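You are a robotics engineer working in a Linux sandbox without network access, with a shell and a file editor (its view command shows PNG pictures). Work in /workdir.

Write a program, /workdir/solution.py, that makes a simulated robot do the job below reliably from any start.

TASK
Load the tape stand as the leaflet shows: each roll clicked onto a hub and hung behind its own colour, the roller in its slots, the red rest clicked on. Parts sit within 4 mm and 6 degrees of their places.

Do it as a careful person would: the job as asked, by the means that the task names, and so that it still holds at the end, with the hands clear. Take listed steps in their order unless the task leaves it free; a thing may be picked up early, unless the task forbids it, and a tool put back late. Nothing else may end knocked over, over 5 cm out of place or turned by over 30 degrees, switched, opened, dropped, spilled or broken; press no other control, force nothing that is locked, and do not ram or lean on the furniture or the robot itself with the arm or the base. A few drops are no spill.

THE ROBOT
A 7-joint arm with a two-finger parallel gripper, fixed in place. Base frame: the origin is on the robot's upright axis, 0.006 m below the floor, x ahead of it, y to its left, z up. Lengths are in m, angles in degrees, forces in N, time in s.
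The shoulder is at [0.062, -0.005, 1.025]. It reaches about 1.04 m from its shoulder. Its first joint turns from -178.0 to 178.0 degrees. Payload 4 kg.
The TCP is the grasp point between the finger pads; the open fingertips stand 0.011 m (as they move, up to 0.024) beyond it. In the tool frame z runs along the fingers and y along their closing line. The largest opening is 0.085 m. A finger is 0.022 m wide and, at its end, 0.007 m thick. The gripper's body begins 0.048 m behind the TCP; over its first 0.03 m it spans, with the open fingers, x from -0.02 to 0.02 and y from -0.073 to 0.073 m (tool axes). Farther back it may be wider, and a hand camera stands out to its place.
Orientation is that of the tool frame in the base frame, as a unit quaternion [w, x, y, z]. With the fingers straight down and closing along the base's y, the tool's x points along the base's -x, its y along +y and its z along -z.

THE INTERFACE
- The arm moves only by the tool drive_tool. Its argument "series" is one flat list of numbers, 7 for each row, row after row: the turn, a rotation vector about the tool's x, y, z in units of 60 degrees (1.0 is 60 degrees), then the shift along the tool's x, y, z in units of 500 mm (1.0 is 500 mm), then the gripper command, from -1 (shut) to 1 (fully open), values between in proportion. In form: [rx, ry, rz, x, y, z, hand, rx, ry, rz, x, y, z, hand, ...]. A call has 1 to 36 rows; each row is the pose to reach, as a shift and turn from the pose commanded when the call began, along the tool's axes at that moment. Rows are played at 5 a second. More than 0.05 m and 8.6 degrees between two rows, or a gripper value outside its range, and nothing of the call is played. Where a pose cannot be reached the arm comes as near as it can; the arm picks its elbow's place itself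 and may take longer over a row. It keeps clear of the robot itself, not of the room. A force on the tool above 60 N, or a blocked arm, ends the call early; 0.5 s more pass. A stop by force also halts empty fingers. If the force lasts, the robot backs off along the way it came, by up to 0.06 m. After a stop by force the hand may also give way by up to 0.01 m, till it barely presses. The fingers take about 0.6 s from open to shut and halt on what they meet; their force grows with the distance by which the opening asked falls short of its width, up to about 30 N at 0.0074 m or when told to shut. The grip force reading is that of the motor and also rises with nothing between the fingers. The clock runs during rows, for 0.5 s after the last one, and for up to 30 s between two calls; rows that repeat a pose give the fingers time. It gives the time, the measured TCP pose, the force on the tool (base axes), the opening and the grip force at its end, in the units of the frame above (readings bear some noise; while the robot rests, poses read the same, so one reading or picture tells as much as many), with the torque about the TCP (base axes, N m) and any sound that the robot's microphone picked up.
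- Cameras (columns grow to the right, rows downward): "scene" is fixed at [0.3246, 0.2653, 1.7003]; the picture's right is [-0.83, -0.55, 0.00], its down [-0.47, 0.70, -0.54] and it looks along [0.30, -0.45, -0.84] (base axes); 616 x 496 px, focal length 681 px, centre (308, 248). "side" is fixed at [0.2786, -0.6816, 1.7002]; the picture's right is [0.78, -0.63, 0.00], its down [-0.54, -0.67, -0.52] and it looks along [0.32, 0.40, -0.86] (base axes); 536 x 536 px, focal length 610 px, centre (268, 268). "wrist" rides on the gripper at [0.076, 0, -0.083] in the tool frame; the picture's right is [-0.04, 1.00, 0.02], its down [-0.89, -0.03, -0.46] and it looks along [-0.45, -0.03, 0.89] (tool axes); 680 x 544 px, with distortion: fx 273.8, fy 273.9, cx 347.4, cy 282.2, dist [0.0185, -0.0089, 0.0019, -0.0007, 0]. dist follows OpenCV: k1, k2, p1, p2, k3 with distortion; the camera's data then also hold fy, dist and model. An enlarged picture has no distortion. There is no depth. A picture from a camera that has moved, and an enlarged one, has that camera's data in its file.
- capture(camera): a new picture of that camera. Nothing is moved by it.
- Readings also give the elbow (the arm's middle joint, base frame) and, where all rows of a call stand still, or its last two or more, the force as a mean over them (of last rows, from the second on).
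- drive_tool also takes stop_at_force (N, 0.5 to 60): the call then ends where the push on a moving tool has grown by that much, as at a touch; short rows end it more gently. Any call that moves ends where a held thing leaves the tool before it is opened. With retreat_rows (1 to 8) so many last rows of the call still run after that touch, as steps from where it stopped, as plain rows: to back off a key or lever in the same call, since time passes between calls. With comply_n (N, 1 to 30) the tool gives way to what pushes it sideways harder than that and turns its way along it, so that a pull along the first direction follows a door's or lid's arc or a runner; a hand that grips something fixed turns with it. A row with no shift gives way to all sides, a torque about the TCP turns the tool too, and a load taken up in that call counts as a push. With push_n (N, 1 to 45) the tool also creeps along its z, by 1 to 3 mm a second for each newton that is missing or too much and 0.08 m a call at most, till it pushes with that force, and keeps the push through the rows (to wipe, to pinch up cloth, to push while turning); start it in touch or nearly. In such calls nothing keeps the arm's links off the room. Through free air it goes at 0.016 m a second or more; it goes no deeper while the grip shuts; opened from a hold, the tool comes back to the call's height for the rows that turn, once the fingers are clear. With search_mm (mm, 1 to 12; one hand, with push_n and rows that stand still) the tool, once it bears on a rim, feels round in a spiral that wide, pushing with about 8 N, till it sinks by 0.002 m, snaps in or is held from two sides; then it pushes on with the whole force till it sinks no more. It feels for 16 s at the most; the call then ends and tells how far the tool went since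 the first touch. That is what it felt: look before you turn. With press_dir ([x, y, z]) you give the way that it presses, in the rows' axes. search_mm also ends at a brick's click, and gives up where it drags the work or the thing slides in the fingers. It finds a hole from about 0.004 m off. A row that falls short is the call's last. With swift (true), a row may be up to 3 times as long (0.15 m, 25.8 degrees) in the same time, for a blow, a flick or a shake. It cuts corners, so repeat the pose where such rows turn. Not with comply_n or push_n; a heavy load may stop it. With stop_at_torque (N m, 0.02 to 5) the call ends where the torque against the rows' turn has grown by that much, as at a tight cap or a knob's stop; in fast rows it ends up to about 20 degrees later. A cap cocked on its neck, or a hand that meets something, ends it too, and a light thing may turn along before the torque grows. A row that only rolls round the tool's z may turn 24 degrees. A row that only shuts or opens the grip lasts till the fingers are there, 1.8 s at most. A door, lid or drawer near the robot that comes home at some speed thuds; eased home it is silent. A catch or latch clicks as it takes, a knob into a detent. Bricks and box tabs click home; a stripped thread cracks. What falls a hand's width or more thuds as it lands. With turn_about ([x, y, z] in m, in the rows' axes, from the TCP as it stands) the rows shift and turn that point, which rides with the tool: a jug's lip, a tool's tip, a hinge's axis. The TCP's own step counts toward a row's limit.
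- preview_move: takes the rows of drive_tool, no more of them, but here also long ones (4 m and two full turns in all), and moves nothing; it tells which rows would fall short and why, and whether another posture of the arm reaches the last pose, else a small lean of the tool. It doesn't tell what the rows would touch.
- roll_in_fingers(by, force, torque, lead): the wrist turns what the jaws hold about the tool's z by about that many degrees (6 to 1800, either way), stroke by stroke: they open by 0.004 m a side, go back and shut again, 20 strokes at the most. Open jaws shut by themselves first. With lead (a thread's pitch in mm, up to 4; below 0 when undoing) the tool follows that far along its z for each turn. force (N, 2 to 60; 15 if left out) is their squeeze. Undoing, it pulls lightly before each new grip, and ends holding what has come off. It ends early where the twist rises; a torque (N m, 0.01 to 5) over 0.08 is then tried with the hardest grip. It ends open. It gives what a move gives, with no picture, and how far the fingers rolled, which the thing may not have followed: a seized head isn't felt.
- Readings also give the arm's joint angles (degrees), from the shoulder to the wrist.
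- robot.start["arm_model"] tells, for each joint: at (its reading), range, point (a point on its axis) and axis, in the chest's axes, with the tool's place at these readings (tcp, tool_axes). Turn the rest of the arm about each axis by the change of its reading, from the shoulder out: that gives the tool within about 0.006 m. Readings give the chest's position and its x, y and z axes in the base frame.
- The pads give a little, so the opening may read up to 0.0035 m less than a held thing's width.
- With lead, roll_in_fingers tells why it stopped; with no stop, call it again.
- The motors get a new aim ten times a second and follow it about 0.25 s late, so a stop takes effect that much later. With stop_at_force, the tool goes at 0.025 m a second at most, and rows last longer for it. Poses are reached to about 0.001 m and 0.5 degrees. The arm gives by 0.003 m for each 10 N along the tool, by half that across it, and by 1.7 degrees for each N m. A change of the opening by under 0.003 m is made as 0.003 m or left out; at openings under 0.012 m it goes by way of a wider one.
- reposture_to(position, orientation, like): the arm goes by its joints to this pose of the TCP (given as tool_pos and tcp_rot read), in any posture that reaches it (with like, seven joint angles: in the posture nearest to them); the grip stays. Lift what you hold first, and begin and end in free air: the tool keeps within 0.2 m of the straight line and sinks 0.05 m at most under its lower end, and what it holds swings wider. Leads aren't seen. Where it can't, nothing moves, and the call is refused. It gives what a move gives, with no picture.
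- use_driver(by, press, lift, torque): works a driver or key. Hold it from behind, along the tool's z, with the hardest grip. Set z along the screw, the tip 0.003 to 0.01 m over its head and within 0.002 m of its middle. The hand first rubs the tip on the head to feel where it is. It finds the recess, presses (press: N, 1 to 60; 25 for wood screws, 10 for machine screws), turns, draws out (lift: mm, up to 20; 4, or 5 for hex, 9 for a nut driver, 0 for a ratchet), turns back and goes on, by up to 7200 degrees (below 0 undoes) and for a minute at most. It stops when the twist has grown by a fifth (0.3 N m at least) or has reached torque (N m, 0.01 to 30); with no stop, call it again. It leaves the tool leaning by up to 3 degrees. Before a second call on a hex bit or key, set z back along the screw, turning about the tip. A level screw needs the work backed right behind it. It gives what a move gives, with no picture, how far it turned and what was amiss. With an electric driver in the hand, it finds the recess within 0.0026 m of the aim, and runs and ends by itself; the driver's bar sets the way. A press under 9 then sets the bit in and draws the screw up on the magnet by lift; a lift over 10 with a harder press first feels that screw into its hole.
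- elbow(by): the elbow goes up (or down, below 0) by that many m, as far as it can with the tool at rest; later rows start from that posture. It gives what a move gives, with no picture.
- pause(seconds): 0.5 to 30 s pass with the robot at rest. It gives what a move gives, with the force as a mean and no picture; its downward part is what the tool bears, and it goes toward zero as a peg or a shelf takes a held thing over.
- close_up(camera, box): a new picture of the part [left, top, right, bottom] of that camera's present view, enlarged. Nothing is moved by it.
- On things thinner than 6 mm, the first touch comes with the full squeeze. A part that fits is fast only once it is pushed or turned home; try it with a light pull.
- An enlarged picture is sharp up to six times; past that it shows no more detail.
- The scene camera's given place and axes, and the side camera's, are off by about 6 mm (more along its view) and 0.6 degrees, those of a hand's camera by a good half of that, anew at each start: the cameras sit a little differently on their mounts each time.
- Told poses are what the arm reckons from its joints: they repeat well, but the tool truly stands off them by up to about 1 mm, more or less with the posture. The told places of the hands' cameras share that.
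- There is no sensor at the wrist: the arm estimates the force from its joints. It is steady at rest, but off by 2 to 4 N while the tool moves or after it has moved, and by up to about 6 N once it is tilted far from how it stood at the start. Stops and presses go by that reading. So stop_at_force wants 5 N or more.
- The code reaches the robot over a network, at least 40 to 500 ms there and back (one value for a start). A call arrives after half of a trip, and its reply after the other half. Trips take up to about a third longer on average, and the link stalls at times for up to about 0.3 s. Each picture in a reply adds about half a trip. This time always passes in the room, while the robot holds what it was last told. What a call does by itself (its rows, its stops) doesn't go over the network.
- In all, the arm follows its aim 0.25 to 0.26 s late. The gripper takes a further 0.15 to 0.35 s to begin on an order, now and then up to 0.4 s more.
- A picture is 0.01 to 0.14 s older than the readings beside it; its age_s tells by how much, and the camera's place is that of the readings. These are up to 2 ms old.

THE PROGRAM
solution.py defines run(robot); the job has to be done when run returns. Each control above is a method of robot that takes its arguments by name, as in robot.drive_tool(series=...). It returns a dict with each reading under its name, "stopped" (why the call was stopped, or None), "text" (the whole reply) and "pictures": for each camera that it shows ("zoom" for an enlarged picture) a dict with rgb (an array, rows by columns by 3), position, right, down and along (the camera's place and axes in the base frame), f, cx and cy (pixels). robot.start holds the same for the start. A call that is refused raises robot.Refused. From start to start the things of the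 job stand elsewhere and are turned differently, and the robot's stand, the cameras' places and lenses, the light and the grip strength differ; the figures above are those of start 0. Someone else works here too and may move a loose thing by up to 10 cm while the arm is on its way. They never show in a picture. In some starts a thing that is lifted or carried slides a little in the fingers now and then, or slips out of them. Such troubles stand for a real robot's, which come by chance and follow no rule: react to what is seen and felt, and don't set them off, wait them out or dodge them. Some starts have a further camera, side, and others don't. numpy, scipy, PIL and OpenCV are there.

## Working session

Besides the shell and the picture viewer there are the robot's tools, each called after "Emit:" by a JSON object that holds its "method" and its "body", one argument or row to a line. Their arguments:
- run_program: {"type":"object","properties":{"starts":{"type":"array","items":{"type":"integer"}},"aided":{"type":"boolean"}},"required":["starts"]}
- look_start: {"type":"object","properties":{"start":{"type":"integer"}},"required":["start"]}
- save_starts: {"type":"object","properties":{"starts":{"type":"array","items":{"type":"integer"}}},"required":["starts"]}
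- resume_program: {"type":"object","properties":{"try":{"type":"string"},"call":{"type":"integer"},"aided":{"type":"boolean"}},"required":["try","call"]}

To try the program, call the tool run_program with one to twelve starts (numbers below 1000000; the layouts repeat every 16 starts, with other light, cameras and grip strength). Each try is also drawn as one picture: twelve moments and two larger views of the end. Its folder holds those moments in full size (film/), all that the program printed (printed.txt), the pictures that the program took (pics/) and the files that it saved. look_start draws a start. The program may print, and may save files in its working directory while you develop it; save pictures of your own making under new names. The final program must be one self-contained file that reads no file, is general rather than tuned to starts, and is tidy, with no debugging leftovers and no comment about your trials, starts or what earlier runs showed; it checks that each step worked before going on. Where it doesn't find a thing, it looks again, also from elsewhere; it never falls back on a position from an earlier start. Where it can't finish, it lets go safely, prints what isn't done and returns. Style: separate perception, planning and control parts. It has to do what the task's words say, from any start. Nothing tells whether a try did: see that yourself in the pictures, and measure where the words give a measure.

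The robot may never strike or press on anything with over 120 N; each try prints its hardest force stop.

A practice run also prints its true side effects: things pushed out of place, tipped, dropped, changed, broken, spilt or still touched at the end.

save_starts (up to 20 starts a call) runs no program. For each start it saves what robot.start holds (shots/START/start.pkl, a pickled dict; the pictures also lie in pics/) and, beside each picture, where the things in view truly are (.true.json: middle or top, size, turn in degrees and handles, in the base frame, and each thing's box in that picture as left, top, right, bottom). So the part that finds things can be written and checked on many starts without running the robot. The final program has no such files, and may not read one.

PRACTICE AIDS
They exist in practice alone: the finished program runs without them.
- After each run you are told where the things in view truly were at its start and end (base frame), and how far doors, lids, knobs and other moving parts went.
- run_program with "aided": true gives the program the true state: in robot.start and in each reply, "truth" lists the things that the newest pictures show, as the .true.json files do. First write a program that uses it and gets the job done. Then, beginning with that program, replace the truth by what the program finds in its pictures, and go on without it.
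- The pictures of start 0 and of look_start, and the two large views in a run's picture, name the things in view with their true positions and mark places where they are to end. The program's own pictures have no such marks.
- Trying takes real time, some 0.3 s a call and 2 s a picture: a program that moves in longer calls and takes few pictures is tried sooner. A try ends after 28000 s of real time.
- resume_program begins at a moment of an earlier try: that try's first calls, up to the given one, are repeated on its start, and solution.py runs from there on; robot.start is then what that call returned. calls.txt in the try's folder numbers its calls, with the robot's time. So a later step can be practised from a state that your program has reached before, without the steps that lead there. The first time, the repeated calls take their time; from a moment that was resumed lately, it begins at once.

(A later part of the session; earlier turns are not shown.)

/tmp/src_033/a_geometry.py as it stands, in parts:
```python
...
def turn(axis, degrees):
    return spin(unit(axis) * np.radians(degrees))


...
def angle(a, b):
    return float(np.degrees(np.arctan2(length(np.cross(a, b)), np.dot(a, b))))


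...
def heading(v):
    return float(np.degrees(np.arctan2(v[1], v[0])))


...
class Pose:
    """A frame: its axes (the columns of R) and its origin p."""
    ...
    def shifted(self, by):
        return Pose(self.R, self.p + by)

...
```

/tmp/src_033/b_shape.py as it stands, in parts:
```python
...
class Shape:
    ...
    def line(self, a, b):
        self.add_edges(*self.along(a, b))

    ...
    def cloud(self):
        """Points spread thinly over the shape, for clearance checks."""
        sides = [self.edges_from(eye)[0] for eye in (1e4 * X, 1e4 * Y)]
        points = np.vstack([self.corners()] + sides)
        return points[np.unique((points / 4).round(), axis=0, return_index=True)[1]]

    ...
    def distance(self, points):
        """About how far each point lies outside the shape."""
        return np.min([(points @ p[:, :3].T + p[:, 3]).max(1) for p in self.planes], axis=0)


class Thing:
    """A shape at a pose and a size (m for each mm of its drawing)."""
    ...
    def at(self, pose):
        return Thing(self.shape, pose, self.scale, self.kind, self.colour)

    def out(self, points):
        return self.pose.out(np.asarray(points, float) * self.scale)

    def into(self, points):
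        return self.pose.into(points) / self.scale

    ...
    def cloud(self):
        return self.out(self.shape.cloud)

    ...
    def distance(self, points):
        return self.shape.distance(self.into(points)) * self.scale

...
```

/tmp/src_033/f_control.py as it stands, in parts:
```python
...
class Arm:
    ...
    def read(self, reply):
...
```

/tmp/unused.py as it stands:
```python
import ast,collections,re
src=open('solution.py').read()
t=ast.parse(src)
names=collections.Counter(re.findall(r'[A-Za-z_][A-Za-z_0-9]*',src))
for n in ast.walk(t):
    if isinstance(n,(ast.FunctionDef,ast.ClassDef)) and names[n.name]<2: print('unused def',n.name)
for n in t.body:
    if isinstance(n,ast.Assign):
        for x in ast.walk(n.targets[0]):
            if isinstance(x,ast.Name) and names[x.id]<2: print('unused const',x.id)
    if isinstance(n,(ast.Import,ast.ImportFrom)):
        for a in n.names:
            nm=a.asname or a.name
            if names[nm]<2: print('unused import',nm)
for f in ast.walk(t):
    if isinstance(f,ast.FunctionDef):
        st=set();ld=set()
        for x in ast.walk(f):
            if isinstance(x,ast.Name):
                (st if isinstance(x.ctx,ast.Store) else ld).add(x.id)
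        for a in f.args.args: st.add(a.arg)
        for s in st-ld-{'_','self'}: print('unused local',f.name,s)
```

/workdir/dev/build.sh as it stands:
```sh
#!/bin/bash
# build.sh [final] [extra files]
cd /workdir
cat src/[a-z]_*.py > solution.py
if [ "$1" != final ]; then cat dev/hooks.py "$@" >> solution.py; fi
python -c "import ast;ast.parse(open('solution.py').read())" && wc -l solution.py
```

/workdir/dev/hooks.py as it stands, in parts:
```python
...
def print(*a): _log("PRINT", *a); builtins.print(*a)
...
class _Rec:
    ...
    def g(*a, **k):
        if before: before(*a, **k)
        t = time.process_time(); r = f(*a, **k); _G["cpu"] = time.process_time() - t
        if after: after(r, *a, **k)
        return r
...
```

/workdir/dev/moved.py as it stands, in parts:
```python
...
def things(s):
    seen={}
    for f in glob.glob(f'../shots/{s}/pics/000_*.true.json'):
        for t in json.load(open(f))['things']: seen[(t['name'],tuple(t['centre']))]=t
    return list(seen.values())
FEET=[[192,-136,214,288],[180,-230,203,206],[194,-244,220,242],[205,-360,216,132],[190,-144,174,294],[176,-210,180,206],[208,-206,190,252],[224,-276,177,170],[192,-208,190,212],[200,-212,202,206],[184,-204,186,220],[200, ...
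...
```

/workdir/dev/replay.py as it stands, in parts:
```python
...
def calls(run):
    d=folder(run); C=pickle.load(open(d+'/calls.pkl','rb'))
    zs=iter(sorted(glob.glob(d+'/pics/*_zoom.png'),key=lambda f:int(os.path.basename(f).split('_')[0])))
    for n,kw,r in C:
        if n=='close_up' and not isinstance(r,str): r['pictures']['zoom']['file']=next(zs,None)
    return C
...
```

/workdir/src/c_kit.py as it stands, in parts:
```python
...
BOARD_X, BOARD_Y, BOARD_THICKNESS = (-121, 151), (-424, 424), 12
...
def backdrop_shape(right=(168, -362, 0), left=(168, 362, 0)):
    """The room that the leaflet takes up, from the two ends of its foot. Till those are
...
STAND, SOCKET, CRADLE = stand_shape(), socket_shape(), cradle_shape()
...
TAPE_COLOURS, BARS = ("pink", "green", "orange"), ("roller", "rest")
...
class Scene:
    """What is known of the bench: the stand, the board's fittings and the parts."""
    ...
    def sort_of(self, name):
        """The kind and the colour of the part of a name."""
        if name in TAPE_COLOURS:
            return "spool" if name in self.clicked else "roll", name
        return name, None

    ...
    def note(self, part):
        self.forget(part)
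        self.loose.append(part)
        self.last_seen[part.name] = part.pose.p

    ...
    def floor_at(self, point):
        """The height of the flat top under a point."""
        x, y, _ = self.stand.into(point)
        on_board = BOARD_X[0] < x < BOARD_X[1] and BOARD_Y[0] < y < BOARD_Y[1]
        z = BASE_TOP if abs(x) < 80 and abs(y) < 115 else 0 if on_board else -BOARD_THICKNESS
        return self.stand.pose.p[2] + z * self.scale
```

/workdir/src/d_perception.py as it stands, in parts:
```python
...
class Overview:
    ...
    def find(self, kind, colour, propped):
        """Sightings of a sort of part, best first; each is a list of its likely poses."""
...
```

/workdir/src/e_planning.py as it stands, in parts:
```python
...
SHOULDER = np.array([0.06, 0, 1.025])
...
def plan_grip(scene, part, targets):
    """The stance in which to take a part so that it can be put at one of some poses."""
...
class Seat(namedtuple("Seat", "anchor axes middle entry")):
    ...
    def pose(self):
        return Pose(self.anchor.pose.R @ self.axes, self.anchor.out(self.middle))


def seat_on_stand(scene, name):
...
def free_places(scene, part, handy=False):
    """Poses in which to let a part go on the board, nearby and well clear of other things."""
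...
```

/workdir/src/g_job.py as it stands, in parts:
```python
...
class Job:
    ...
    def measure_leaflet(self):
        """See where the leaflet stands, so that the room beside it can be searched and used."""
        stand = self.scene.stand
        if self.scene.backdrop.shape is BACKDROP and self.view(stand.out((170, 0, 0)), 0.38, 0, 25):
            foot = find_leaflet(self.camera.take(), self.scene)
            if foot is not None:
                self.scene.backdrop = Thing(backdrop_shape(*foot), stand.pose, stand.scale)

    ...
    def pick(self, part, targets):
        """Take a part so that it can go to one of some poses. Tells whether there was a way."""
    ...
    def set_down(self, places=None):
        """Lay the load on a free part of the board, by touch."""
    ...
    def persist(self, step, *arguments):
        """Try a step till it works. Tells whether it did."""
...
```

```bash
cd /workdir/dev && cat > moved3.py <<'EOF'
from moved import *
def settle(sc,part):
    best=None
    for pitch in np.arange(-8,8.1,0.5):
        p=part.at(Pose(part.pose.R@turn(X,pitch),part.pose.p+0.03*Z))
        c=p.cloud(); p=p.at(p.pose.shifted(-min(q[2]-sc.floor_at(q) for q in c[p.into(c)[:,2]<-7])*Z))
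        if best is None or p.pose.p[2]<best.pose.p[2]-1e-6: best=p
    return best
def layout(s):
    rng=np.random.default_rng(s); out=[]
    T=things(s); rl=[t for t in T if 'roller' in t['name']][0]; k=rl['size'][2]/200; Rs=turn(Z,rl['yaw'])
    stand=Thing(STAND,Pose(Rs,rl['centre']-Rs@np.array([-55,-280,15])*k),k)
    sc=Scene(stand,list(TAPE_COLOURS)); sc.clicked=set(TAPE_COLOURS)
    for n in (*TAPE_COLOURS,'roller'): sc.placed[n]=sc.part(*sc.sort_of(n),seat_on_stand(sc,n).pose)
    f=FEET[s]; sc.backdrop=Thing(backdrop_shape((*f[:2],0),(*f[2:],0)),stand.pose,k)
    t=[t for t in T if 'rest' in t['name']][0]
    for i in range(100):
        d=turn(Z,rng.uniform(0,360))@X*rng.uniform(.03,.105)
        part=sc.part('rest',None,Pose(turn(Z,t['yaw']+90+rng.uniform(-20,20)),t['centre']+d))
        x,y,_=stand.into(part.pose.p)
        if BOARD_X[0]<x<BOARD_X[1] and abs(y)<BOARD_Y[1]: continue
        part=settle(sc,part)
        if sc.backdrop.distance(part.cloud()).min()<-0.005: continue
        sc.note(part); g=plan_grip(sc,part,[seat_on_stand(sc,'rest').pose]) or plan_grip(sc,part,free_places(sc,part))
        out.append((round(x),round(y),g and (g.skew,round(angle(g.tool.z,-Z)))))
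    return s,out
with Pool(2) as p:
    for s,o in p.map(layout,range(16)):
        if o: print(s,o)
EOF
OMP_NUM_THREADS=1 python moved3.py
```

```text
0 [(102, -425, (30, 54)), (63, -447, (57, 55)), (-21, -432, (45, 48)), (39, -454, (57, 55)), (-37, -443, (-57, 54)), (0, -445, (30, 43)), (23, -451, (57, 49)), (-3, -447, (15, 49))]
1 [(155, -310, (15, 40)), (156, -320, (15, 48)), (153, -314, (30, 48))]
2 [(30, -427, (0, 48)), (24, -428, (0, 42))]
3 [(100, -425, (45, 48))]
4 [(156, -317, (57, 54)), (117, -431, None), (72, -437, None), (90, -441, None), (23, -438, (45, 54)), (69, -428, None), (44, -432, (57, 54)), (82, -445, None), (64, -441, None), (56, -441, (30, 54))]
5 [(68, -470, (0, 50)), (77, -436, (0, 48)), (-2, -457, (0, 36)), (116, -452, (15, 55)), (62, -434, (0, 49)), (23, -436, (0, 34)), (152, -392, (15, 60)), (76, -434, (0, 42)), (18, -434, (0, 43)), (141, -437, (0, 54)), (78, -436, (0, 48)), (-25, -440, (0, 34)), (79, -425, (0, 48)), (80, -430, (0, 42)), (3, -453, (0, 36)), (66, -427, (0, 40)), (33, -479, (0, 50)), (42, -471, (0, 50)), (89, -431, (0, 48)), (118, -429, (15, 54)), (57, -436, (0, 49))]
7 [(165, -269, (0, 34)), (165, -249, (0, 43)), (160, -269, (0, 34)), (154, -319, (0, 40)), (167, -295, None)]
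8 [(77, -431, (30, 54)), (151, -313, (15, 60)), (36, -425, (0, 59)), (39, -435, (15, 54)), (92, -434, (45, 54)), (91, -433, (30, 55)), (47, -434, (45, 54))]
9 [(152, -258, (45, 40)), (153, -306, (-45, 48))]
11 [(62, -433, None), (75, -443, (-45, 59)), (32, -426, (45, 60)), (65, -452, (-57, 58)), (67, -449, None), (71, -430, (-45, 60)), (27, -449, (57, 55)), (59, -431, (57, 54)), (40, -430, (57, 54)), (26, -429, (-45, 60)), (38, -434, (-45, 46))]
12 [(53, -443, (-15, 59)), (25, -431, (-30, 46)), (85, -435, (-45, 45)), (58, -440, (-15, 59)), (42, -427, (-45, 40)), (113, -434, (-30, 46)), (91, -437, (45, 54)), (91, -432, (-45, 54))]
13 [(152, -278, (30, 40)), (158, -281, (30, 40))]
14 [(56, -431, (-45, 50)), (56, -446, (-45, 45)), (12, -447, (30, 43)), (85, -431, (-45, 46)), (3, -425, (-45, 40)), (38, -439, (-30, 46)), (54, -427, (45, 48))]
15 [(178, -289, (0, 35)), (191, -325, (0, 36)), (155, -342, (0, 37)), (184, -275, (15, 35)), (152, -300, (0, 30)), (165, -355, (0, 42)), (162, -328, (0, 35)), (153, -243, (0, 30)), (176, -229, (0, 25)), (166, -282, (0, 34)), (161, -387, (0, 44)), (183, -298, (0, 36)), (157, -329, (0, 34)), (173, -353, (0, 35))]
```

```bash
cd /workdir && cat > dev/edge_rest.py <<'EOF'
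def _staged(self):
    self.persist(self.measure_stand); self.measure_leaflet(); sc = self.scene
    part = self.find("rest")[0]; x, y, _ = sc.stand.into(part.pose.p)
    at = (168, -330, 7.9) if x > 90 else (x - 20, -445, 7.9)
    goal = [Pose(turn(Z, heading(sc.stand.out(at) - SHOULDER) + 90 + d), sc.stand.out(at)) for d in (-15, 15, 0)]
    print("staging", at, self.pick(part, goal))
    if self.arm.load: self.set_down(goal)
    self.arm.line(self.arm.tool.shifted(np.array([-0.06, 0.03, 0.06])))
    self.scene = sc = Scene(sc.stand, sc.bay_colours)
    self.ATTEMPTS = 5
    print([self.persist(self.fit_part, n) for n in BARS])
Job.do = _staged
EOF
dev/build.sh dev/edge_rest.py
```

```text
2249 solution.py
```

Emit:
{"method": "run_program", "body": {
  "starts": [5,15,14,8],
  "aided": true
}}

```text
start 5: the program ran to its end; ended at 202 s after 123 calls; force stops 0; side effects: none; picture: runs/037_start5/film.png
truly, at the start (base frame, m): tape hub middle [0.609, 0.156, 0.871], turned -79.0 degrees; tape hub middle [0.593, 0.241, 0.871], turned -79.0 degrees; tape hub middle [0.577, 0.326, 0.871], turned -79.0 degrees; guide roller middle [0.687, -0.316, 0.862], turned 11.0 degrees; pink marking tape roll middle [0.707, 0.189, 0.856], turned 102.0 degrees; green marking tape roll middle [0.707, 0.356, 0.856], turned -101.0 degrees; orange marking tape roll middle [0.7, 0.261, 0.856], turned 118.0 degrees; red tape rest middle [0.816, -0.397, 0.854], turned 129.0 degrees; tape stand base middle [0.69, -0.025, 0.879], turned -79.0 degrees; tape stand parts board middle [0.705, -0.023, 0.847], turned -79.0 degrees
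truly, at the end (base frame, m): tape hub middle [0.609, 0.156, 0.871], turned -79.0 degrees; tape hub middle [0.593, 0.241, 0.871], turned -79.0 degrees; tape hub middle [0.577, 0.326, 0.871], turned -79.0 degrees; guide roller middle [0.676, -0.028, 0.889], turned 11.0 degrees; pink marking tape roll middle [0.707, 0.189, 0.856], turned 102.0 degrees; green marking tape roll middle [0.707, 0.356, 0.856], turned -101.0 degrees; orange marking tape roll middle [0.7, 0.261, 0.856], turned 118.0 degrees; red tape rest middle [0.645, -0.034, 0.893], turned 101.0 degrees; tape stand base middle [0.69, -0.025, 0.879], turned -79.0 degrees; tape stand parts board middle [0.705, -0.023, 0.847], turned -79.0 degrees; tape stand leaflet middle [0.968, 0.024, 0.98], turned -80.0 degrees
staging (np.float64(35.22069675136694), -445, 7.9) True
[True, True]

start 15: the program ran to its end; ended at 209 s after 129 calls; force stops 0; side effects: none; picture: runs/037_start15/film.png
truly, at the start (base frame, m): tape hub middle [0.576, 0.1, 0.776], turned -82.0 degrees; tape hub middle [0.564, 0.185, 0.776], turned -82.0 degrees; tape hub middle [0.551, 0.269, 0.776], turned -82.0 degrees; guide roller middle [0.633, -0.367, 0.766], turned 8.0 degrees; pink marking tape roll middle [0.711, 0.102, 0.761], turned -174.0 degrees; green marking tape roll middle [0.696, 0.195, 0.761], turned 55.0 degrees; orange marking tape roll middle [0.653, 0.307, 0.761], turned -113.0 degrees; red tape rest middle [0.795, -0.364, 0.76], turned -30.0 degrees
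truly, at the end (base frame, m): tape hub middle [0.576, 0.1, 0.776], turned -82.0 degrees; tape hub middle [0.564, 0.185, 0.776], turned -82.0 degrees; tape hub middle [0.551, 0.269, 0.776], turned -82.0 degrees; guide roller middle [0.634, -0.083, 0.794], turned 8.0 degrees; pink marking tape roll middle [0.711, 0.102, 0.761], turned -174.0 degrees; green marking tape roll middle [0.696, 0.195, 0.761], turned 55.0 degrees; orange marking tape roll middle [0.653, 0.307, 0.761], turned -113.0 degrees; red tape rest middle [0.603, -0.088, 0.798], turned -82.0 degrees; tape stand base middle [0.647, -0.081, 0.784], turned -82.0 degrees; tape stand parts board middle [0.662, -0.079, 0.752], turned -82.0 degrees; tape stand leaflet middle [0.921, -0.014, 0.879], turned -84.0 degrees
staging (168, -330, 7.9) True
[True, True]

start 14: the program ran to its end; ended at 312 s after 195 calls; force stops 0; side effects: none; picture: runs/037_start14/film.png
truly, at the start (base frame, m): tape hub middle [0.602, 0.004, 0.782], turned 100.0 degrees; tape hub middle [0.608, 0.091, 0.782], turned 73.0 degrees; tape hub middle [0.613, 0.178, 0.782], turned -43.0 degrees; guide roller middle [0.56, -0.475, 0.772], turned -4.0 degrees; pink marking tape roll middle [0.724, 0.069, 0.766], turned 155.0 degrees; green marking tape roll middle [0.713, -0.02, 0.766], turned -124.0 degrees; orange marking tape roll middle [0.708, 0.184, 0.766], turned -40.0 degrees; red tape rest middle [0.656, -0.554, 0.765], turned -138.0 degrees; tape stand base middle [0.635, -0.193, 0.79], turned -94.0 degrees; tape stand parts board middle [0.65, -0.194, 0.757], turned -94.0 degrees
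truly, at the end (base frame, m): tape hub middle [0.602, 0.004, 0.782], turned 100.0 degrees; tape hub middle [0.608, 0.091, 0.782], turned 73.0 degrees; tape hub middle [0.613, 0.178, 0.782], turned -43.0 degrees; guide roller middle [0.623, -0.192, 0.799], turned -4.0 degrees; pink marking tape roll middle [0.724, 0.069, 0.766], turned 155.0 degrees; green marking tape roll middle [0.713, -0.02, 0.766], turned -124.0 degrees; orange marking tape roll middle [0.708, 0.184, 0.766], turned -40.0 degrees; red tape rest middle [0.589, -0.19, 0.804], turned -94.0 degrees; tape stand base middle [0.635, -0.193, 0.79], turned -94.0 degrees; tape stand parts board middle [0.651, -0.194, 0.757], turned -94.0 degrees; tape stand leaflet middle [0.925, -0.186, 0.887], turned -96.0 degrees
staging (np.float64(24.49278636148938), -445, 7.9) True
Trying again: the rest is not where it was.
[True, True]

start 8: the program ran to its end; ended at 247 s after 126 calls; force stops 0; side effects: the hand isn't clear of tp rest; picture: runs/037_start8/film.png
truly, at the start (base frame, m): tape hub middle [0.61, -0.077, 0.876], turned -88.0 degrees; tape hub middle [0.608, 0.012, 0.876], turned -88.0 degrees; tape hub middle [0.605, 0.101, 0.876], turned -175.0 degrees; guide roller middle [0.613, -0.569, 0.865], turned 2.0 degrees; pink marking tape roll middle [0.718, 0.022, 0.86], turned -125.0 degrees; green marking tape roll middle [0.72, 0.098, 0.86], turned -116.0 degrees; orange marking tape roll middle [0.723, -0.08, 0.86], turned -74.0 degrees; red tape rest middle [0.733, -0.629, 0.858], turned 99.0 degrees
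truly, at the end (base frame, m): tape hub middle [0.61, -0.077, 0.876], turned -88.0 degrees; tape hub middle [0.608, 0.012, 0.876], turned -88.0 degrees; tape hub middle [0.605, 0.101, 0.876], turned -175.0 degrees; guide roller middle [0.649, -0.275, 0.894], turned 2.0 degrees; pink marking tape roll middle [0.718, 0.022, 0.86], turned -125.0 degrees; green marking tape roll middle [0.72, 0.098, 0.86], turned -116.0 degrees; orange marking tape roll middle [0.723, -0.08, 0.86], turned -74.0 degrees; red tape rest middle [0.615, -0.276, 0.898], turned 91.0 degrees; tape stand base middle [0.662, -0.274, 0.884], turned -88.0 degrees; tape stand parts board middle [0.678, -0.274, 0.85], turned -88.0 degrees; tape stand leaflet middle [0.948, -0.258, 0.981], turned -88.0 degrees
staging (np.float64(36.99107758864532), -445, 7.9) True
[True, True]
```

```bash
cd /workdir && grep -B7 "Trying" runs/037_start14/log.txt | cut -c1-150; dev/build.sh final && python /tmp/unused.py; awk 'length>100 {print FILENAME": "FNR}' solution.py; grep -c -i -E "truth|_staged|pickle" solution.py
```

```text
[114 186s] feel [-0.3  0.5 -0.6] 0.17deg F [-0.2 -1.4  2.1]
[118 192s] feel [ 0.3  0.1 -0.2] 0.47deg F [-0.4 -0.9  1.5]
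[119 192s] load sup 0.85 slid [-0.6 -0.1 -0.6] 0.2deg roller/ [-13.9  -1.   43. ] tilt 89.8 hd -89.9 ERR [ 0.2 -1.  -0. ] Ttilt 90 w 17.9 cpu 0.3
[122 195s] seated True sup 0.86 [-0.   0.4  0.2] roller/ [-13.8   0.4  42.5] tilt 90.0 hd -90.0 ERR [ 0.4 -0.6  0.6] Ttilt 90
[122 195s] === STEP rest
[122 195s] plan_grip cost 3.4 tilt 64 camhd -15 hold [ -0.  -70.8  22.4] open 25 skew 0 q [-29.  77.  -0.  52.  80.  59. -44.] cpu 1.1
[129 209s] identify no 7 sup -0.10 rest/ [  21.3 -458.    12.9] tilt 82.7 hd 148.2 up 62.1 ERR [25.2 17.7 10. ] Ttilt 175 cpu 1.9
[129 209s] PRINT Trying again: the rest is not where it was.
2143 solution.py
unused def run
unused def __matmul__
0
```

Emit:
{"method": "run_program", "body": {
  "starts": [212,213,214,215,216,217,218,219,220,221,222,223]
}}

```text
start 212: the program ran to its end; ended at 556 s after 343 calls; force stops 0; side effects: none; picture: runs/038_start212/film.png
truly, at the start (base frame, m): tape hub middle [0.644, -0.114, 0.772], turned -92.0 degrees; tape hub middle [0.646, -0.027, 0.772], turned -92.0 degrees; tape hub middle [0.648, 0.061, 0.772], turned -91.0 degrees; guide roller middle [0.621, -0.597, 0.762], turned -2.0 degrees; pink marking tape roll middle [0.763, 0.046, 0.756], turned 119.0 degrees; green marking tape roll middle [0.749, -0.038, 0.756], turned -7.0 degrees; orange marking tape roll middle [0.76, -0.11, 0.756], turned 128.0 degrees; red tape rest middle [0.742, -0.668, 0.754], turned -103.0 degrees
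truly, at the end (base frame, m): tape hub middle [0.727, -0.377, 0.804], turned -1.0 degrees; tape hub middle [0.729, -0.311, 0.804], turned -1.0 degrees; tape hub middle [0.73, -0.246, 0.804], turned -1.0 degrees; guide roller middle [0.671, -0.311, 0.789], turned -1.0 degrees; pink marking tape roll middle [0.73, -0.246, 0.804], turned 179.0 degrees; green marking tape roll middle [0.729, -0.311, 0.804], turned -1.0 degrees; orange marking tape roll middle [0.727, -0.377, 0.804], turned 179.0 degrees; red tape rest middle [0.639, -0.309, 0.794], turned -92.0 degrees; tape stand base middle [0.685, -0.311, 0.78], turned -91.0 degrees; tape stand parts board middle [0.7, -0.311, 0.747], turned -92.0 degrees; tape stand leaflet middle [0.975, -0.231, 0.863], turned -90.0 degrees
Trying again: the roller slipped out of the fingers.
The tape stand is loaded.

start 213: the program ran to its end; ended at 422 s after 279 calls; force stops 0; side effects: none; picture: runs/038_start213/film.png
truly, at the start (base frame, m): tape hub middle [0.609, 0.156, 0.871], turned -79.0 degrees; tape hub middle [0.593, 0.241, 0.871], turned -79.0 degrees; tape hub middle [0.577, 0.326, 0.871], turned -79.0 degrees; guide roller middle [0.687, -0.316, 0.862], turned 11.0 degrees; pink marking tape roll middle [0.707, 0.189, 0.856], turned 102.0 degrees; green marking tape roll middle [0.707, 0.356, 0.856], turned -101.0 degrees; orange marking tape roll middle [0.7, 0.261, 0.856], turned 118.0 degrees; red tape rest middle [0.816, -0.397, 0.854], turned 129.0 degrees; tape stand base middle [0.69, -0.025, 0.879], turned -79.0 degrees; tape stand parts board middle [0.705, -0.023, 0.847], turned -79.0 degrees
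truly, at the end (base frame, m): tape hub middle [0.745, -0.081, 0.903], turned -169.0 degrees; tape hub middle [0.734, -0.017, 0.903], turned -169.0 degrees; tape hub middle [0.721, 0.047, 0.903], turned -170.0 degrees; guide roller middle [0.677, -0.028, 0.889], turned 11.0 degrees; pink marking tape roll middle [0.721, 0.047, 0.903], turned -170.0 degrees; green marking tape roll middle [0.734, -0.017, 0.903], turned -169.0 degrees; orange marking tape roll middle [0.745, -0.081, 0.903], turned 11.0 degrees; red tape rest middle [0.645, -0.034, 0.893], turned 101.0 degrees; tape stand base middle [0.69, -0.025, 0.879], turned -79.0 degrees; tape stand parts board middle [0.705, -0.023, 0.847], turned -79.0 degrees; tape stand leaflet middle [0.968, 0.024, 0.98], turned -80.0 degrees
The tape stand is loaded.

start 214: the program ran to its end; ended at 488 s after 281 calls; force stops 0; side effects: none; picture: runs/038_start214/film.png
truly, at the start (base frame, m): tape hub middle [0.542, 0.077, 0.696], turned -84.0 degrees; tape hub middle [0.535, 0.155, 0.696], turned -84.0 degrees; tape hub middle [0.527, 0.233, 0.696], turned -84.0 degrees; guide roller middle [0.575, -0.355, 0.687], turned 6.0 degrees; pink marking tape roll middle [0.656, 0.239, 0.682], turned -50.0 degrees; green marking tape roll middle [0.664, 0.096, 0.682], turned 40.0 degrees; orange marking tape roll middle [0.63, 0.167, 0.682], turned -158.0 degrees; red tape rest middle [0.656, -0.376, 0.681], turned -119.0 degrees; tape stand base middle [0.6, -0.093, 0.703], turned -84.0 degrees; tape stand parts board middle [0.614, -0.092, 0.674], turned -84.0 degrees; tape stand leaflet middle [0.855, -0.04, 0.79], turned -82.0 degrees
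truly, at the end (base frame, m): tape hub middle [0.646, -0.147, 0.725], turned 5.0 degrees; tape hub middle [0.64, -0.089, 0.725], turned -174.0 degrees; tape hub middle [0.634, -0.03, 0.725], turned -174.0 degrees; guide roller middle [0.588, -0.094, 0.712], turned 6.0 degrees; pink marking tape roll middle [0.634, -0.03, 0.725], turned -174.0 degrees; green marking tape roll middle [0.64, -0.089, 0.725], turned 6.0 degrees; orange marking tape roll middle [0.646, -0.147, 0.725], turned -175.0 degrees; red tape rest middle [0.559, -0.097, 0.716], turned 96.0 degrees; tape stand base middle [0.6, -0.093, 0.703], turned -84.0 degrees; tape stand parts board middle [0.614, -0.092, 0.674], turned -84.0 degrees; tape stand leaflet middle [0.855, -0.04, 0.79], turned -82.0 degrees
The tape stand is loaded.

start 215: the program ran to its end; ended at 452 s after 282 calls; force stops 0; side effects: none; picture: runs/038_start215/film.png
truly, at the start (base frame, m): tape hub middle [0.602, 0.046, 0.791], turned -94.0 degrees; tape hub middle [0.607, 0.131, 0.791], turned -94.0 degrees; tape hub middle [0.613, 0.216, 0.791], turned -94.0 degrees; guide roller middle [0.562, -0.424, 0.781], turned -4.0 degrees; pink marking tape roll middle [0.724, 0.114, 0.776], turned 177.0 degrees; green marking tape roll middle [0.743, 0.224, 0.776], turned 86.0 degrees; orange marking tape roll middle [0.712, 0.031, 0.776], turned 83.0 degrees; red tape rest middle [0.692, -0.431, 0.774], turned 103.0 degrees; tape stand base middle [0.635, -0.147, 0.799], turned -94.0 degrees; tape stand parts board middle [0.65, -0.148, 0.767], turned -94.0 degrees
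truly, at the end (base frame, m): tape hub middle [0.673, -0.214, 0.822], turned -4.0 degrees; tape hub middle [0.678, -0.15, 0.822], turned 176.0 degrees; tape hub middle [0.681, -0.086, 0.822], turned 176.0 degrees; guide roller middle [0.622, -0.147, 0.808], turned 176.0 degrees; pink marking tape roll middle [0.681, -0.086, 0.822], turned 176.0 degrees; green marking tape roll middle [0.678, -0.15, 0.822], turned -4.0 degrees; orange marking tape roll middle [0.673, -0.214, 0.822], turned 176.0 degrees; red tape rest middle [0.59, -0.144, 0.812], turned -94.0 degrees; tape stand base middle [0.635, -0.147, 0.799], turned -94.0 degrees; tape stand parts board middle [0.65, -0.148, 0.767], turned -94.0 degrees; tape stand leaflet middle [0.928, -0.204, 0.879], turned -88.0 degrees
The tape stand is loaded.

start 216: the program ran to its end; ended at 494 s after 312 calls; force stops 0; side effects: none; picture: runs/038_start216/film.png
truly, at the start (base frame, m): tape hub middle [0.61, -0.077, 0.876], turned -88.0 degrees; tape hub middle [0.608, 0.012, 0.876], turned -88.0 degrees; tape hub middle [0.605, 0.101, 0.876], turned -175.0 degrees; guide roller middle [0.613, -0.569, 0.865], turned 2.0 degrees; pink marking tape roll middle [0.718, 0.022, 0.86], turned -125.0 degrees; green marking tape roll middle [0.72, 0.098, 0.86], turned -116.0 degrees; orange marking tape roll middle [0.723, -0.08, 0.86], turned -74.0 degrees; red tape rest middle [0.733, -0.629, 0.858], turned 99.0 degrees
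truly, at the end (base frame, m): tape hub middle [0.709, -0.34, 0.908], turned 2.0 degrees; tape hub middle [0.708, -0.272, 0.908], turned -178.0 degrees; tape hub middle [0.705, -0.205, 0.908], turned -178.0 degrees; guide roller middle [0.65, -0.274, 0.894], turned 2.0 degrees; pink marking tape roll middle [0.705, -0.205, 0.908], turned 2.0 degrees; green marking tape roll middle [0.708, -0.272, 0.908], turned -178.0 degrees; orange marking tape roll middle [0.709, -0.34, 0.908], turned 2.0 degrees; red tape rest middle [0.615, -0.276, 0.898], turned 91.0 degrees; tape stand base middle [0.663, -0.274, 0.884], turned -88.0 degrees; tape stand parts board middle [0.678, -0.274, 0.85], turned -88.0 degrees; tape stand leaflet middle [0.948, -0.258, 0.981], turned -88.0 degrees
Trying again: the orange slipped out of the fingers.
The tape stand is loaded.

start 217: the program ran to its end; ended at 474 s after 289 calls; force stops 0; side effects: none; picture: runs/038_start217/film.png
truly, at the start (base frame, m): tape hub middle [0.65, -0.084, 0.759], turned -97.0 degrees; tape hub middle [0.66, -0.008, 0.759], turned -97.0 degrees; tape hub middle [0.669, 0.068, 0.759], turned -97.0 degrees; guide roller middle [0.59, -0.504, 0.75], turned -7.0 degrees; pink marking tape roll middle [0.754, 0.067, 0.745], turned 100.0 degrees; green marking tape roll middle [0.756, -0.11, 0.745], turned -32.0 degrees; orange marking tape roll middle [0.765, -0.01, 0.745], turned 172.0 degrees; red tape rest middle [0.685, -0.509, 0.744], turned 46.0 degrees
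truly, at the end (base frame, m): tape hub middle [0.701, -0.321, 0.787], turned -7.0 degrees; tape hub middle [0.708, -0.264, 0.787], turned -7.0 degrees; tape hub middle [0.716, -0.206, 0.787], turned 173.0 degrees; guide roller middle [0.659, -0.257, 0.774], turned -7.0 degrees; pink marking tape roll middle [0.716, -0.206, 0.787], turned 173.0 degrees; green marking tape roll middle [0.708, -0.264, 0.787], turned -7.0 degrees; orange marking tape roll middle [0.701, -0.321, 0.787], turned 173.0 degrees; red tape rest middle [0.629, -0.254, 0.778], turned -97.0 degrees; tape stand base middle [0.67, -0.259, 0.766], turned -97.0 degrees; tape stand parts board middle [0.683, -0.261, 0.737], turned -97.0 degrees; tape stand leaflet middle [0.939, -0.289, 0.852], turned -98.0 degrees
The tape stand is loaded.

start 218: the program ran to its end; ended at 570 s after 308 calls; force stops 0; side effects: none; picture: runs/038_start218/film.png
truly, at the start (base frame, m): tape hub middle [0.625, 0.173, 0.786], turned -80.0 degrees; tape hub middle [0.611, 0.251, 0.786], turned -80.0 degrees; tape hub middle [0.597, 0.33, 0.786], turned -5.0 degrees; guide roller middle [0.692, -0.261, 0.777], turned 10.0 degrees; pink marking tape roll middle [0.711, 0.261, 0.772], turned -103.0 degrees; green marking tape roll middle [0.685, 0.349, 0.772], turned 165.0 degrees; orange marking tape roll middle [0.75, 0.187, 0.772], turned 180.0 degrees; red tape rest middle [0.777, -0.271, 0.77], turned 69.0 degrees
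truly, at the end (base frame, m): tape hub middle [0.746, -0.045, 0.815], turned 10.0 degrees; tape hub middle [0.737, 0.014, 0.815], turned -170.0 degrees; tape hub middle [0.727, 0.072, 0.815], turned -170.0 degrees; guide roller middle [0.685, 0.004, 0.802], turned 10.0 degrees; pink marking tape roll middle [0.727, 0.072, 0.815], turned 10.0 degrees; green marking tape roll middle [0.737, 0.014, 0.815], turned -170.0 degrees; orange marking tape roll middle [0.746, -0.045, 0.815], turned -170.0 degrees; red tape rest middle [0.656, -0.001, 0.806], turned 100.0 degrees; tape stand base middle [0.697, 0.006, 0.793], turned -80.0 degrees; tape stand parts board middle [0.711, 0.008, 0.763], turned -80.0 degrees; tape stand leaflet middle [0.958, 0.06, 0.877], turned -81.0 degrees
Trying again: the pink slipped out of the fingers.
The tape stand is loaded.

start 219: the program ran to its end; ended at 565 s after 297 calls; force stops 0; side effects: none; picture: runs/038_start219/film.png
truly, at the start (base frame, m): tape hub middle [0.596, -0.158, 0.856], turned -52.0 degrees; tape hub middle [0.609, -0.074, 0.856], turned -99.0 degrees; tape hub middle [0.622, 0.011, 0.856], turned -120.0 degrees; guide roller middle [0.511, -0.622, 0.846], turned -9.0 degrees; pink marking tape roll middle [0.748, -0.019, 0.841], turned -77.0 degrees; green marking tape roll middle [0.709, -0.106, 0.841], turned 92.0 degrees; orange marking tape roll middle [0.706, -0.198, 0.841], turned -35.0 degrees; red tape rest middle [0.584, -0.714, 0.84], turned 29.0 degrees; tape stand base middle [0.61, -0.353, 0.864], turned -99.0 degrees; tape stand parts board middle [0.625, -0.355, 0.832], turned -99.0 degrees
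truly, at the end (base frame, m): tape hub middle [0.642, -0.423, 0.888], turned -9.0 degrees; tape hub middle [0.652, -0.36, 0.888], turned -9.0 degrees; tape hub middle [0.662, -0.296, 0.888], turned 171.0 degrees; guide roller middle [0.598, -0.351, 0.874], turned -9.0 degrees; pink marking tape roll middle [0.662, -0.296, 0.888], turned -9.0 degrees; green marking tape roll middle [0.652, -0.36, 0.888], turned 171.0 degrees; orange marking tape roll middle [0.642, -0.423, 0.888], turned -9.0 degrees; red tape rest middle [0.566, -0.346, 0.878], turned 81.0 degrees; tape stand base middle [0.61, -0.353, 0.864], turned -99.0 degrees; tape stand parts board middle [0.625, -0.356, 0.832], turned -99.0 degrees; tape stand leaflet middle [0.878, -0.507, 0.955], turned -96.0 degrees
The tape stand is loaded.

start 220: the program ran to its end; ended at 1329 s after 615 calls; force stops 0; side effects: tp board was pushed out of place; picture: runs/038_start220/film.png
truly, at the start (base frame, m): tape hub middle [0.652, 0.065, 0.843], turned 20.0 degrees; tape hub middle [0.614, 0.17, 0.847], turned -85.0 degrees; tape hub middle [0.607, 0.251, 0.847], turned -85.0 degrees; guide roller middle [0.652, -0.362, 0.838], turned 5.0 degrees; pink marking tape roll middle [0.733, 0.269, 0.833], turned -19.0 degrees; green marking tape roll middle [0.746, 0.115, 0.833], turned -160.0 degrees; orange marking tape roll middle [0.716, 0.202, 0.833], turned -172.0 degrees; red tape rest middle [0.773, -0.408, 0.831], turned 44.0 degrees
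truly, at the end (base frame, m): tape hub middle [0.751, 0.072, 0.877], turned 16.0 degrees; tape hub middle [0.735, 0.132, 0.877], turned 14.0 degrees; tape hub middle [0.719, 0.191, 0.877], turned -165.0 degrees; guide roller middle [0.684, 0.118, 0.864], turned -165.0 degrees; pink marking tape roll middle [0.719, 0.191, 0.877], turned 15.0 degrees; green marking tape roll middle [0.735, 0.132, 0.877], turned -166.0 degrees; orange marking tape roll middle [0.751, 0.072, 0.877], turned -164.0 degrees; red tape rest middle [0.653, 0.11, 0.868], turned -75.0 degrees; tape stand base middle [0.695, 0.121, 0.855], turned -75.0 degrees; tape stand parts board middle [0.679, 0.048, 0.824], turned -87.0 degrees; tape stand leaflet middle [0.96, -0.149, 0.955], turned -86.0 degrees
Trying again: the hand did not get to its place.
Trying again: the fingers did not get hold of the roller.
Trying again: the fingers did not get hold of the roller.
Trying again: the roller is not where it was.
Trying again: the fingers did not get hold of the roller.
Trying again: the fingers did not get hold of the roller.
Trying again: the fingers did not get hold of the roller.
Trying again: the fingers did not get hold of the roller.
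Trying again: the fingers did not get hold of the roller.
Trying again: the fingers did not get hold of the roller.
Trying again: the rest slipped out of the fingers.
Trying again: the rest could not go to its seat as it lay.
Trying again: the rest could not go to its seat as it lay.
The tape stand is loaded.

start 221: the program ran to its end; ended at 528 s after 302 calls; force stops 0; side effects: none; picture: runs/038_start221/film.png
truly, at the start (base frame, m): tape hub middle [0.57, -0.183, 0.691], turned -102.0 degrees; tape hub middle [0.586, -0.11, 0.691], turned -102.0 degrees; tape hub middle [0.601, -0.036, 0.691], turned -102.0 degrees; guide roller middle [0.478, -0.589, 0.682], turned -12.0 degrees; pink marking tape roll middle [0.663, -0.19, 0.678], turned 124.0 degrees; green marking tape roll middle [0.691, -0.036, 0.678], turned -178.0 degrees; orange marking tape roll middle [0.683, -0.116, 0.678], turned 17.0 degrees; red tape rest middle [0.571, -0.596, 0.676], turned -98.0 degrees
truly, at the end (base frame, m): tape hub middle [0.601, -0.419, 0.719], turned -12.0 degrees; tape hub middle [0.613, -0.363, 0.719], turned -12.0 degrees; tape hub middle [0.624, -0.308, 0.719], turned -12.0 degrees; guide roller middle [0.565, -0.354, 0.706], turned -12.0 degrees; pink marking tape roll middle [0.624, -0.308, 0.719], turned 168.0 degrees; green marking tape roll middle [0.613, -0.363, 0.719], turned 168.0 degrees; orange marking tape roll middle [0.601, -0.419, 0.719], turned -12.0 degrees; red tape rest middle [0.537, -0.348, 0.71], turned -102.0 degrees; tape stand base middle [0.576, -0.356, 0.698], turned -102.0 degrees; tape stand parts board middle [0.589, -0.359, 0.67], turned -102.0 degrees; tape stand leaflet middle [0.843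, -0.395, 0.775], turned -103.0 degrees
Trying again: the fingers did not get hold of the pink.
The tape stand is loaded.

start 222: the program ran to its end; ended at 525 s after 291 calls; force stops 0; side effects: none; picture: runs/038_start222/film.png
truly, at the start (base frame, m): tape hub middle [0.602, 0.004, 0.782], turned 100.0 degrees; tape hub middle [0.608, 0.091, 0.782], turned 73.0 degrees; tape hub middle [0.613, 0.178, 0.782], turned -43.0 degrees; guide roller middle [0.56, -0.475, 0.772], turned -4.0 degrees; pink marking tape roll middle [0.724, 0.069, 0.766], turned 155.0 degrees; green marking tape roll middle [0.713, -0.02, 0.766], turned -124.0 degrees; orange marking tape roll middle [0.708, 0.184, 0.766], turned -40.0 degrees; red tape rest middle [0.656, -0.554, 0.765], turned -138.0 degrees
truly, at the end (base frame, m): tape hub middle [0.676, -0.261, 0.814], turned 176.0 degrees; tape hub middle [0.68, -0.195, 0.814], turned -4.0 degrees; tape hub middle [0.683, -0.13, 0.814], turned -4.0 degrees; guide roller middle [0.622, -0.192, 0.799], turned 176.0 degrees; pink marking tape roll middle [0.683, -0.13, 0.814], turned 176.0 degrees; green marking tape roll middle [0.68, -0.195, 0.814], turned 176.0 degrees; orange marking tape roll middle [0.676, -0.261, 0.814], turned -4.0 degrees; red tape rest middle [0.589, -0.19, 0.804], turned 86.0 degrees; tape stand base middle [0.635, -0.193, 0.79], turned -94.0 degrees; tape stand parts board middle [0.65, -0.194, 0.757], turned -94.0 degrees; tape stand leaflet middle [0.925, -0.186, 0.887], turned -96.0 degrees
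The tape stand is loaded.

start 223: the program ran to its end; ended at 420 s after 280 calls; force stops 0; side effects: none; picture: runs/038_start223/film.png
truly, at the start (base frame, m): tape hub middle [0.576, 0.1, 0.776], turned -82.0 degrees; tape hub middle [0.564, 0.185, 0.776], turned -82.0 degrees; tape hub middle [0.551, 0.269, 0.776], turned -82.0 degrees; guide roller middle [0.633, -0.367, 0.766], turned 8.0 degrees; pink marking tape roll middle [0.711, 0.102, 0.761], turned -174.0 degrees; green marking tape roll middle [0.696, 0.194, 0.761], turned 55.0 degrees; orange marking tape roll middle [0.653, 0.307, 0.761], turned -113.0 degrees; red tape rest middle [0.795, -0.364, 0.76], turned -30.0 degrees
truly, at the end (base frame, m): tape hub middle [0.7, -0.139, 0.808], turned 8.0 degrees; tape hub middle [0.689, -0.075, 0.808], turned 8.0 degrees; tape hub middle [0.681, -0.012, 0.808], turned -172.0 degrees; guide roller middle [0.634, -0.084, 0.794], turned 8.0 degrees; pink marking tape roll middle [0.681, -0.012, 0.808], turned -172.0 degrees; green marking tape roll middle [0.689, -0.075, 0.808], turned 8.0 degrees; orange marking tape roll middle [0.7, -0.139, 0.808], turned -172.0 degrees; red tape rest middle [0.603, -0.088, 0.798], turned -82.0 degrees; tape stand base middle [0.647, -0.081, 0.784], turned -82.0 degrees; tape stand parts board middle [0.662, -0.079, 0.752], turned -82.0 degrees; tape stand leaflet middle [0.921, -0.014, 0.879], turned -84.0 degrees
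The tape stand is loaded.
```

```bash
cd /workdir && python - <<'EOF'
import json,os,numpy as np
d='runs/038_start220'
L=[l.split() for l in open(d+'/calls.txt')]
print(open(d+'/calls.txt').read()[:200])
prev=0;out=[]
for l in L[215:300]:
    out.append(f"{l[0]}:{l[1]}:{' '.join(l[3:])[:3]}")
print(' '.join(out))
fs=sorted(f for f in os.listdir(d+'/pics') if f.endswith('zoom.json'))
for f in fs:
    if 235<int(f[:3])<335:
        j=json.load(open(d+'/pics/'+f)); print(f[:3],np.round(j['position'],2),np.round(j['along'],2),round(j['f']))
print(sorted(os.listdir(d+'/film')))
EOF
```

```text
1 4.3 s reposture_to
2 8.7 s reposture_to
3 10.0 s drive_tool
4 10.3 s close_up
5 10.7 s close_up
6 13.9 s reposture_to
7 15.3 s drive_tool
8 15.6 s close_up
9 20.2 s reposture_to
10 23.9 s reposture_
216:384.5:dri 217:385.9:dri 218:387.3:dri 219:391.2:dri 220:391.5:clo 221:393.4:dri 222:395.4:dri 223:395.7:clo 224:399.7:rep 225:401.1:dri 226:402.4:dri 227:402.7:clo 228:404.1:clo 229:405.3:clo 230:411.5:rep 231:412.9:dri 232:414.4:dri 233:414.7:clo 234:416.4:dri 235:418.0:dri 236:419.4:dri 237:420.8:dri 238:423.1:dri 239:424.7:dri 240:426.9:dri 241:428.7:dri 242:430.9:rep 243:432.5:dri 244:436.7:rep 245:440.2:rep 246:441.6:dri 247:441.9:clo 248:456.1:dri 249:459.6:rep 250:463.7:rep 251:465.1:dri 252:465.3:clo 253:470.4:dri 254:471.9:rep 255:473.3:dri 256:473.5:clo 257:475.5:dri 258:479.1:dri 259:480.4:dri 260:482.4:dri 261:485.7:rep 262:488.9:rep 263:490.3:dri 264:491.8:dri 265:492.1:clo 266:502.4:clo 267:514.8:rep 268:518.1:rep 269:519.5:dri 270:520.9:dri 271:521.1:clo 272:524.2:dri 273:525.8:dri 274:527.1:dri 275:528.5:dri 276:530.9:dri 277:532.9:dri 278:536.2:rep 279:539.5:rep 280:540.8:dri 281:542.4:dri 282:542.7:clo 283:550.5:clo 284:557.3:clo 285:568.1:rep 286:571.4:rep 287:572.9:dri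 288:574.2:dri 289:574.5:clo 290:577.6:dri 291:579.2:dri 292:580.6:dri 293:582.0:dri 294:584.1:dri 295:586.1:dri 296:589.5:rep 297:592.8:rep 298:594.2:dri 299:595.8:dri 300:596.1:clo
238 [0.62 0.17 0.99] [ 0.02 -0.5  -0.87] 956
250 [ 0.73 -0.27  0.96] [ 0.02  0.87 -0.49] 666
251 [ 0.73 -0.27  0.96] [ 0.02  0.87 -0.49] 479
259 [ 0.73 -0.27  0.91] [ 0.03  0.87 -0.49] 666
262 [ 0.72 -0.29  0.96] [ 0.02  0.87 -0.49] 1070
266 [ 0.71 -0.39  1.1 ] [-0.3   0.16 -0.94] 259
267 [ 0.71 -0.39  1.1 ] [-0.3   0.16 -0.94] 884
268 [ 0.71 -0.39  1.1 ] [-0.3   0.16 -0.94] 661
273 [ 0.65 -0.46  1.  ] [ 0.03  0.34 -0.94] 473
288 [ 0.8  -0.23  0.99] [-0.33 -0.06 -0.94] 376
294 [0.7  0.01 0.96] [-0.1   0.64 -0.76] 587
298 [ 0.71 -0.01  1.  ] [-0.09  0.51 -0.86] 579
308 [0.69 0.14 1.1 ] [-0.33 -0.1  -0.94] 259
309 [0.69 0.14 1.1 ] [-0.33 -0.1  -0.94] 761
315 [0.71 0.02 1.  ] [-0.08  0.5  -0.86] 513
327 [0.69 0.14 1.1 ] [-0.33 -0.1  -0.94] 259
328 [0.69 0.14 1.1 ] [-0.33 -0.1  -0.94] 819
329 [0.69 0.14 1.1 ] [-0.33 -0.1  -0.94] 725
['00_0s.png', '01_41s.png', '02_94s.png', '03_137s.png', '04_213s.png', '05_297s.png', '06_464s.png', '07_641s.png', '08_797s.png', '09_940s.png', '10_1167s.png', '11_1329s.png']
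```

View /workdir/runs/038_start220/film.png

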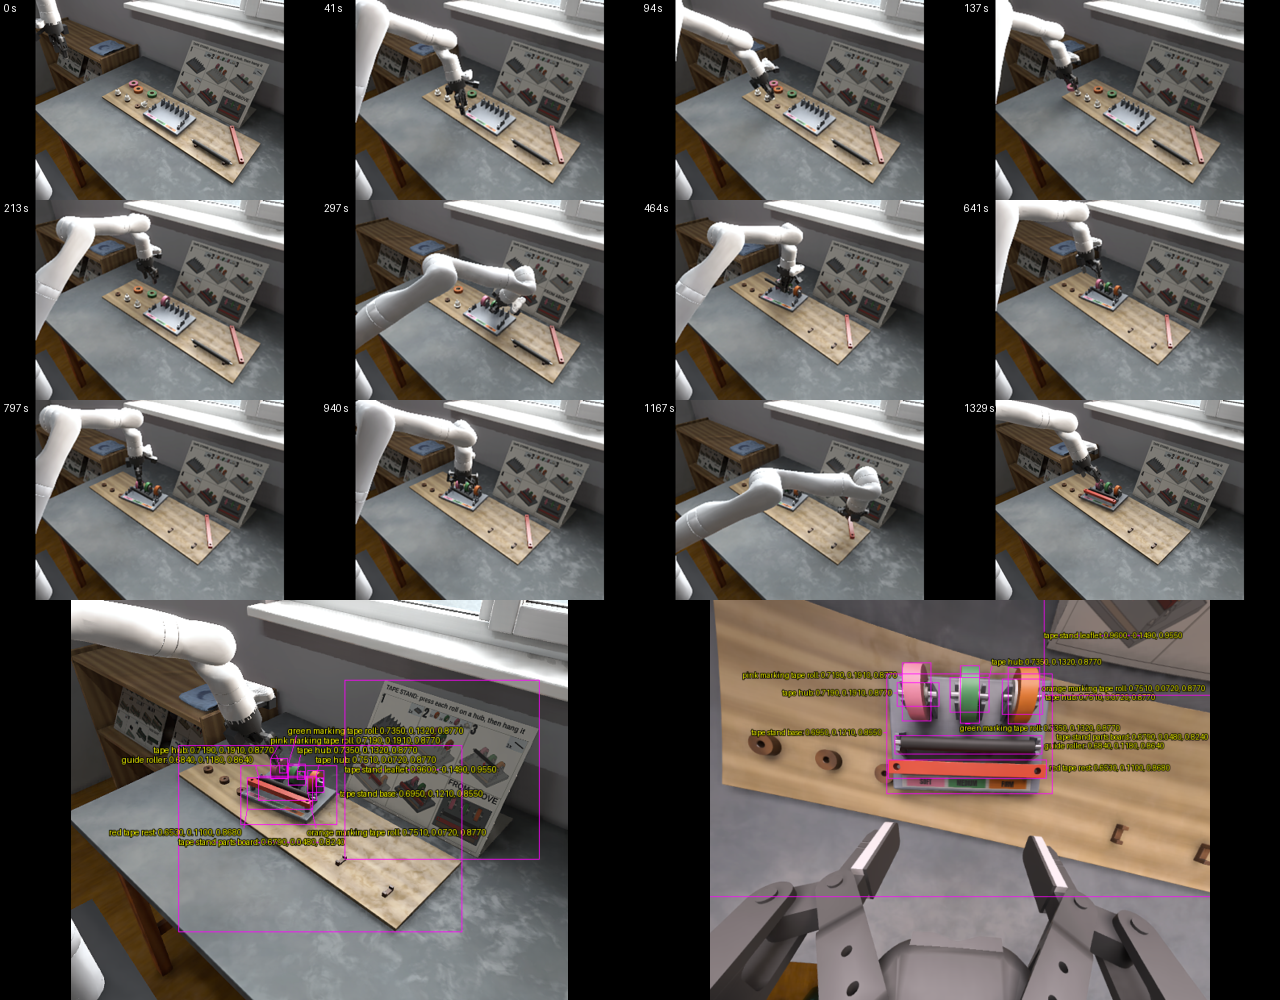

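```bash
cd /workdir && cat > solution.py <<'EOF'
def run(robot):
    print(" | ".join(l for l in robot.start["text"].split("\n") if not l.startswith(("chest","wrist_t"))))
    robot.capture(camera="scene"); robot.capture(camera="wrist")
EOF
```

```text
(no output)
```

Emit:
{"method": "resume_program", "body": {
  "try": "038_start220",
  "call": 241
}}

```text
start 220: the program ran to its end; ended at 430 s after 2 calls; force stops 0; side effects: tp roller is still touched; picture: runs/039_start220/film.png
truly, at the start (base frame, m): tape hub middle [0.652, 0.065, 0.843], turned 20.0 degrees; tape hub middle [0.614, 0.17, 0.847], turned -85.0 degrees; tape hub middle [0.607, 0.251, 0.847], turned -85.0 degrees; guide roller middle [0.652, -0.362, 0.838], turned 5.0 degrees; pink marking tape roll middle [0.733, 0.269, 0.833], turned -19.0 degrees; green marking tape roll middle [0.746, 0.115, 0.833], turned -160.0 degrees; orange marking tape roll middle [0.716, 0.202, 0.833], turned -172.0 degrees; red tape rest middle [0.773, -0.408, 0.831], turned 44.0 degrees
truly, at the end (base frame, m): tape hub middle [0.728, -0.147, 0.877], turned 5.0 degrees; tape hub middle [0.722, -0.086, 0.877], turned 5.0 degrees; tape hub middle [0.716, -0.025, 0.877], turned -175.0 degrees; guide roller middle [0.653, -0.348, 0.896], turned -61.0 degrees; pink marking tape roll middle [0.716, -0.025, 0.877], turned 5.0 degrees; green marking tape roll middle [0.722, -0.086, 0.877], turned -175.0 degrees; orange marking tape roll middle [0.728, -0.147, 0.877], turned -175.0 degrees; red tape rest middle [0.773, -0.408, 0.831], turned 44.0 degrees; tape stand base middle [0.681, -0.09, 0.855], turned -85.0 degrees; tape stand parts board middle [0.695, -0.088,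 0.824], turned -85.0 degrees; tape stand leaflet middle [0.96, -0.149, 0.955], turned -86.0 degrees
t: 428.7 | tool_pos: [0.6531, -0.3985, 0.9479] | tcp_rot: [0.025, 0.733, -0.674, 0.092] | contact_force: [0.2, -0.9, -1.0] | grip_width: 0.0168 | grip_force: 86.2 | joint angles: [-31.9, 55.5, 0.1, 36.5, 4.7, 78.1, -53.8] | elbow: [0.3519, -0.1879, 1.2629] | joints allow a turn about the tool's z of: [130.0, -240.0]
```

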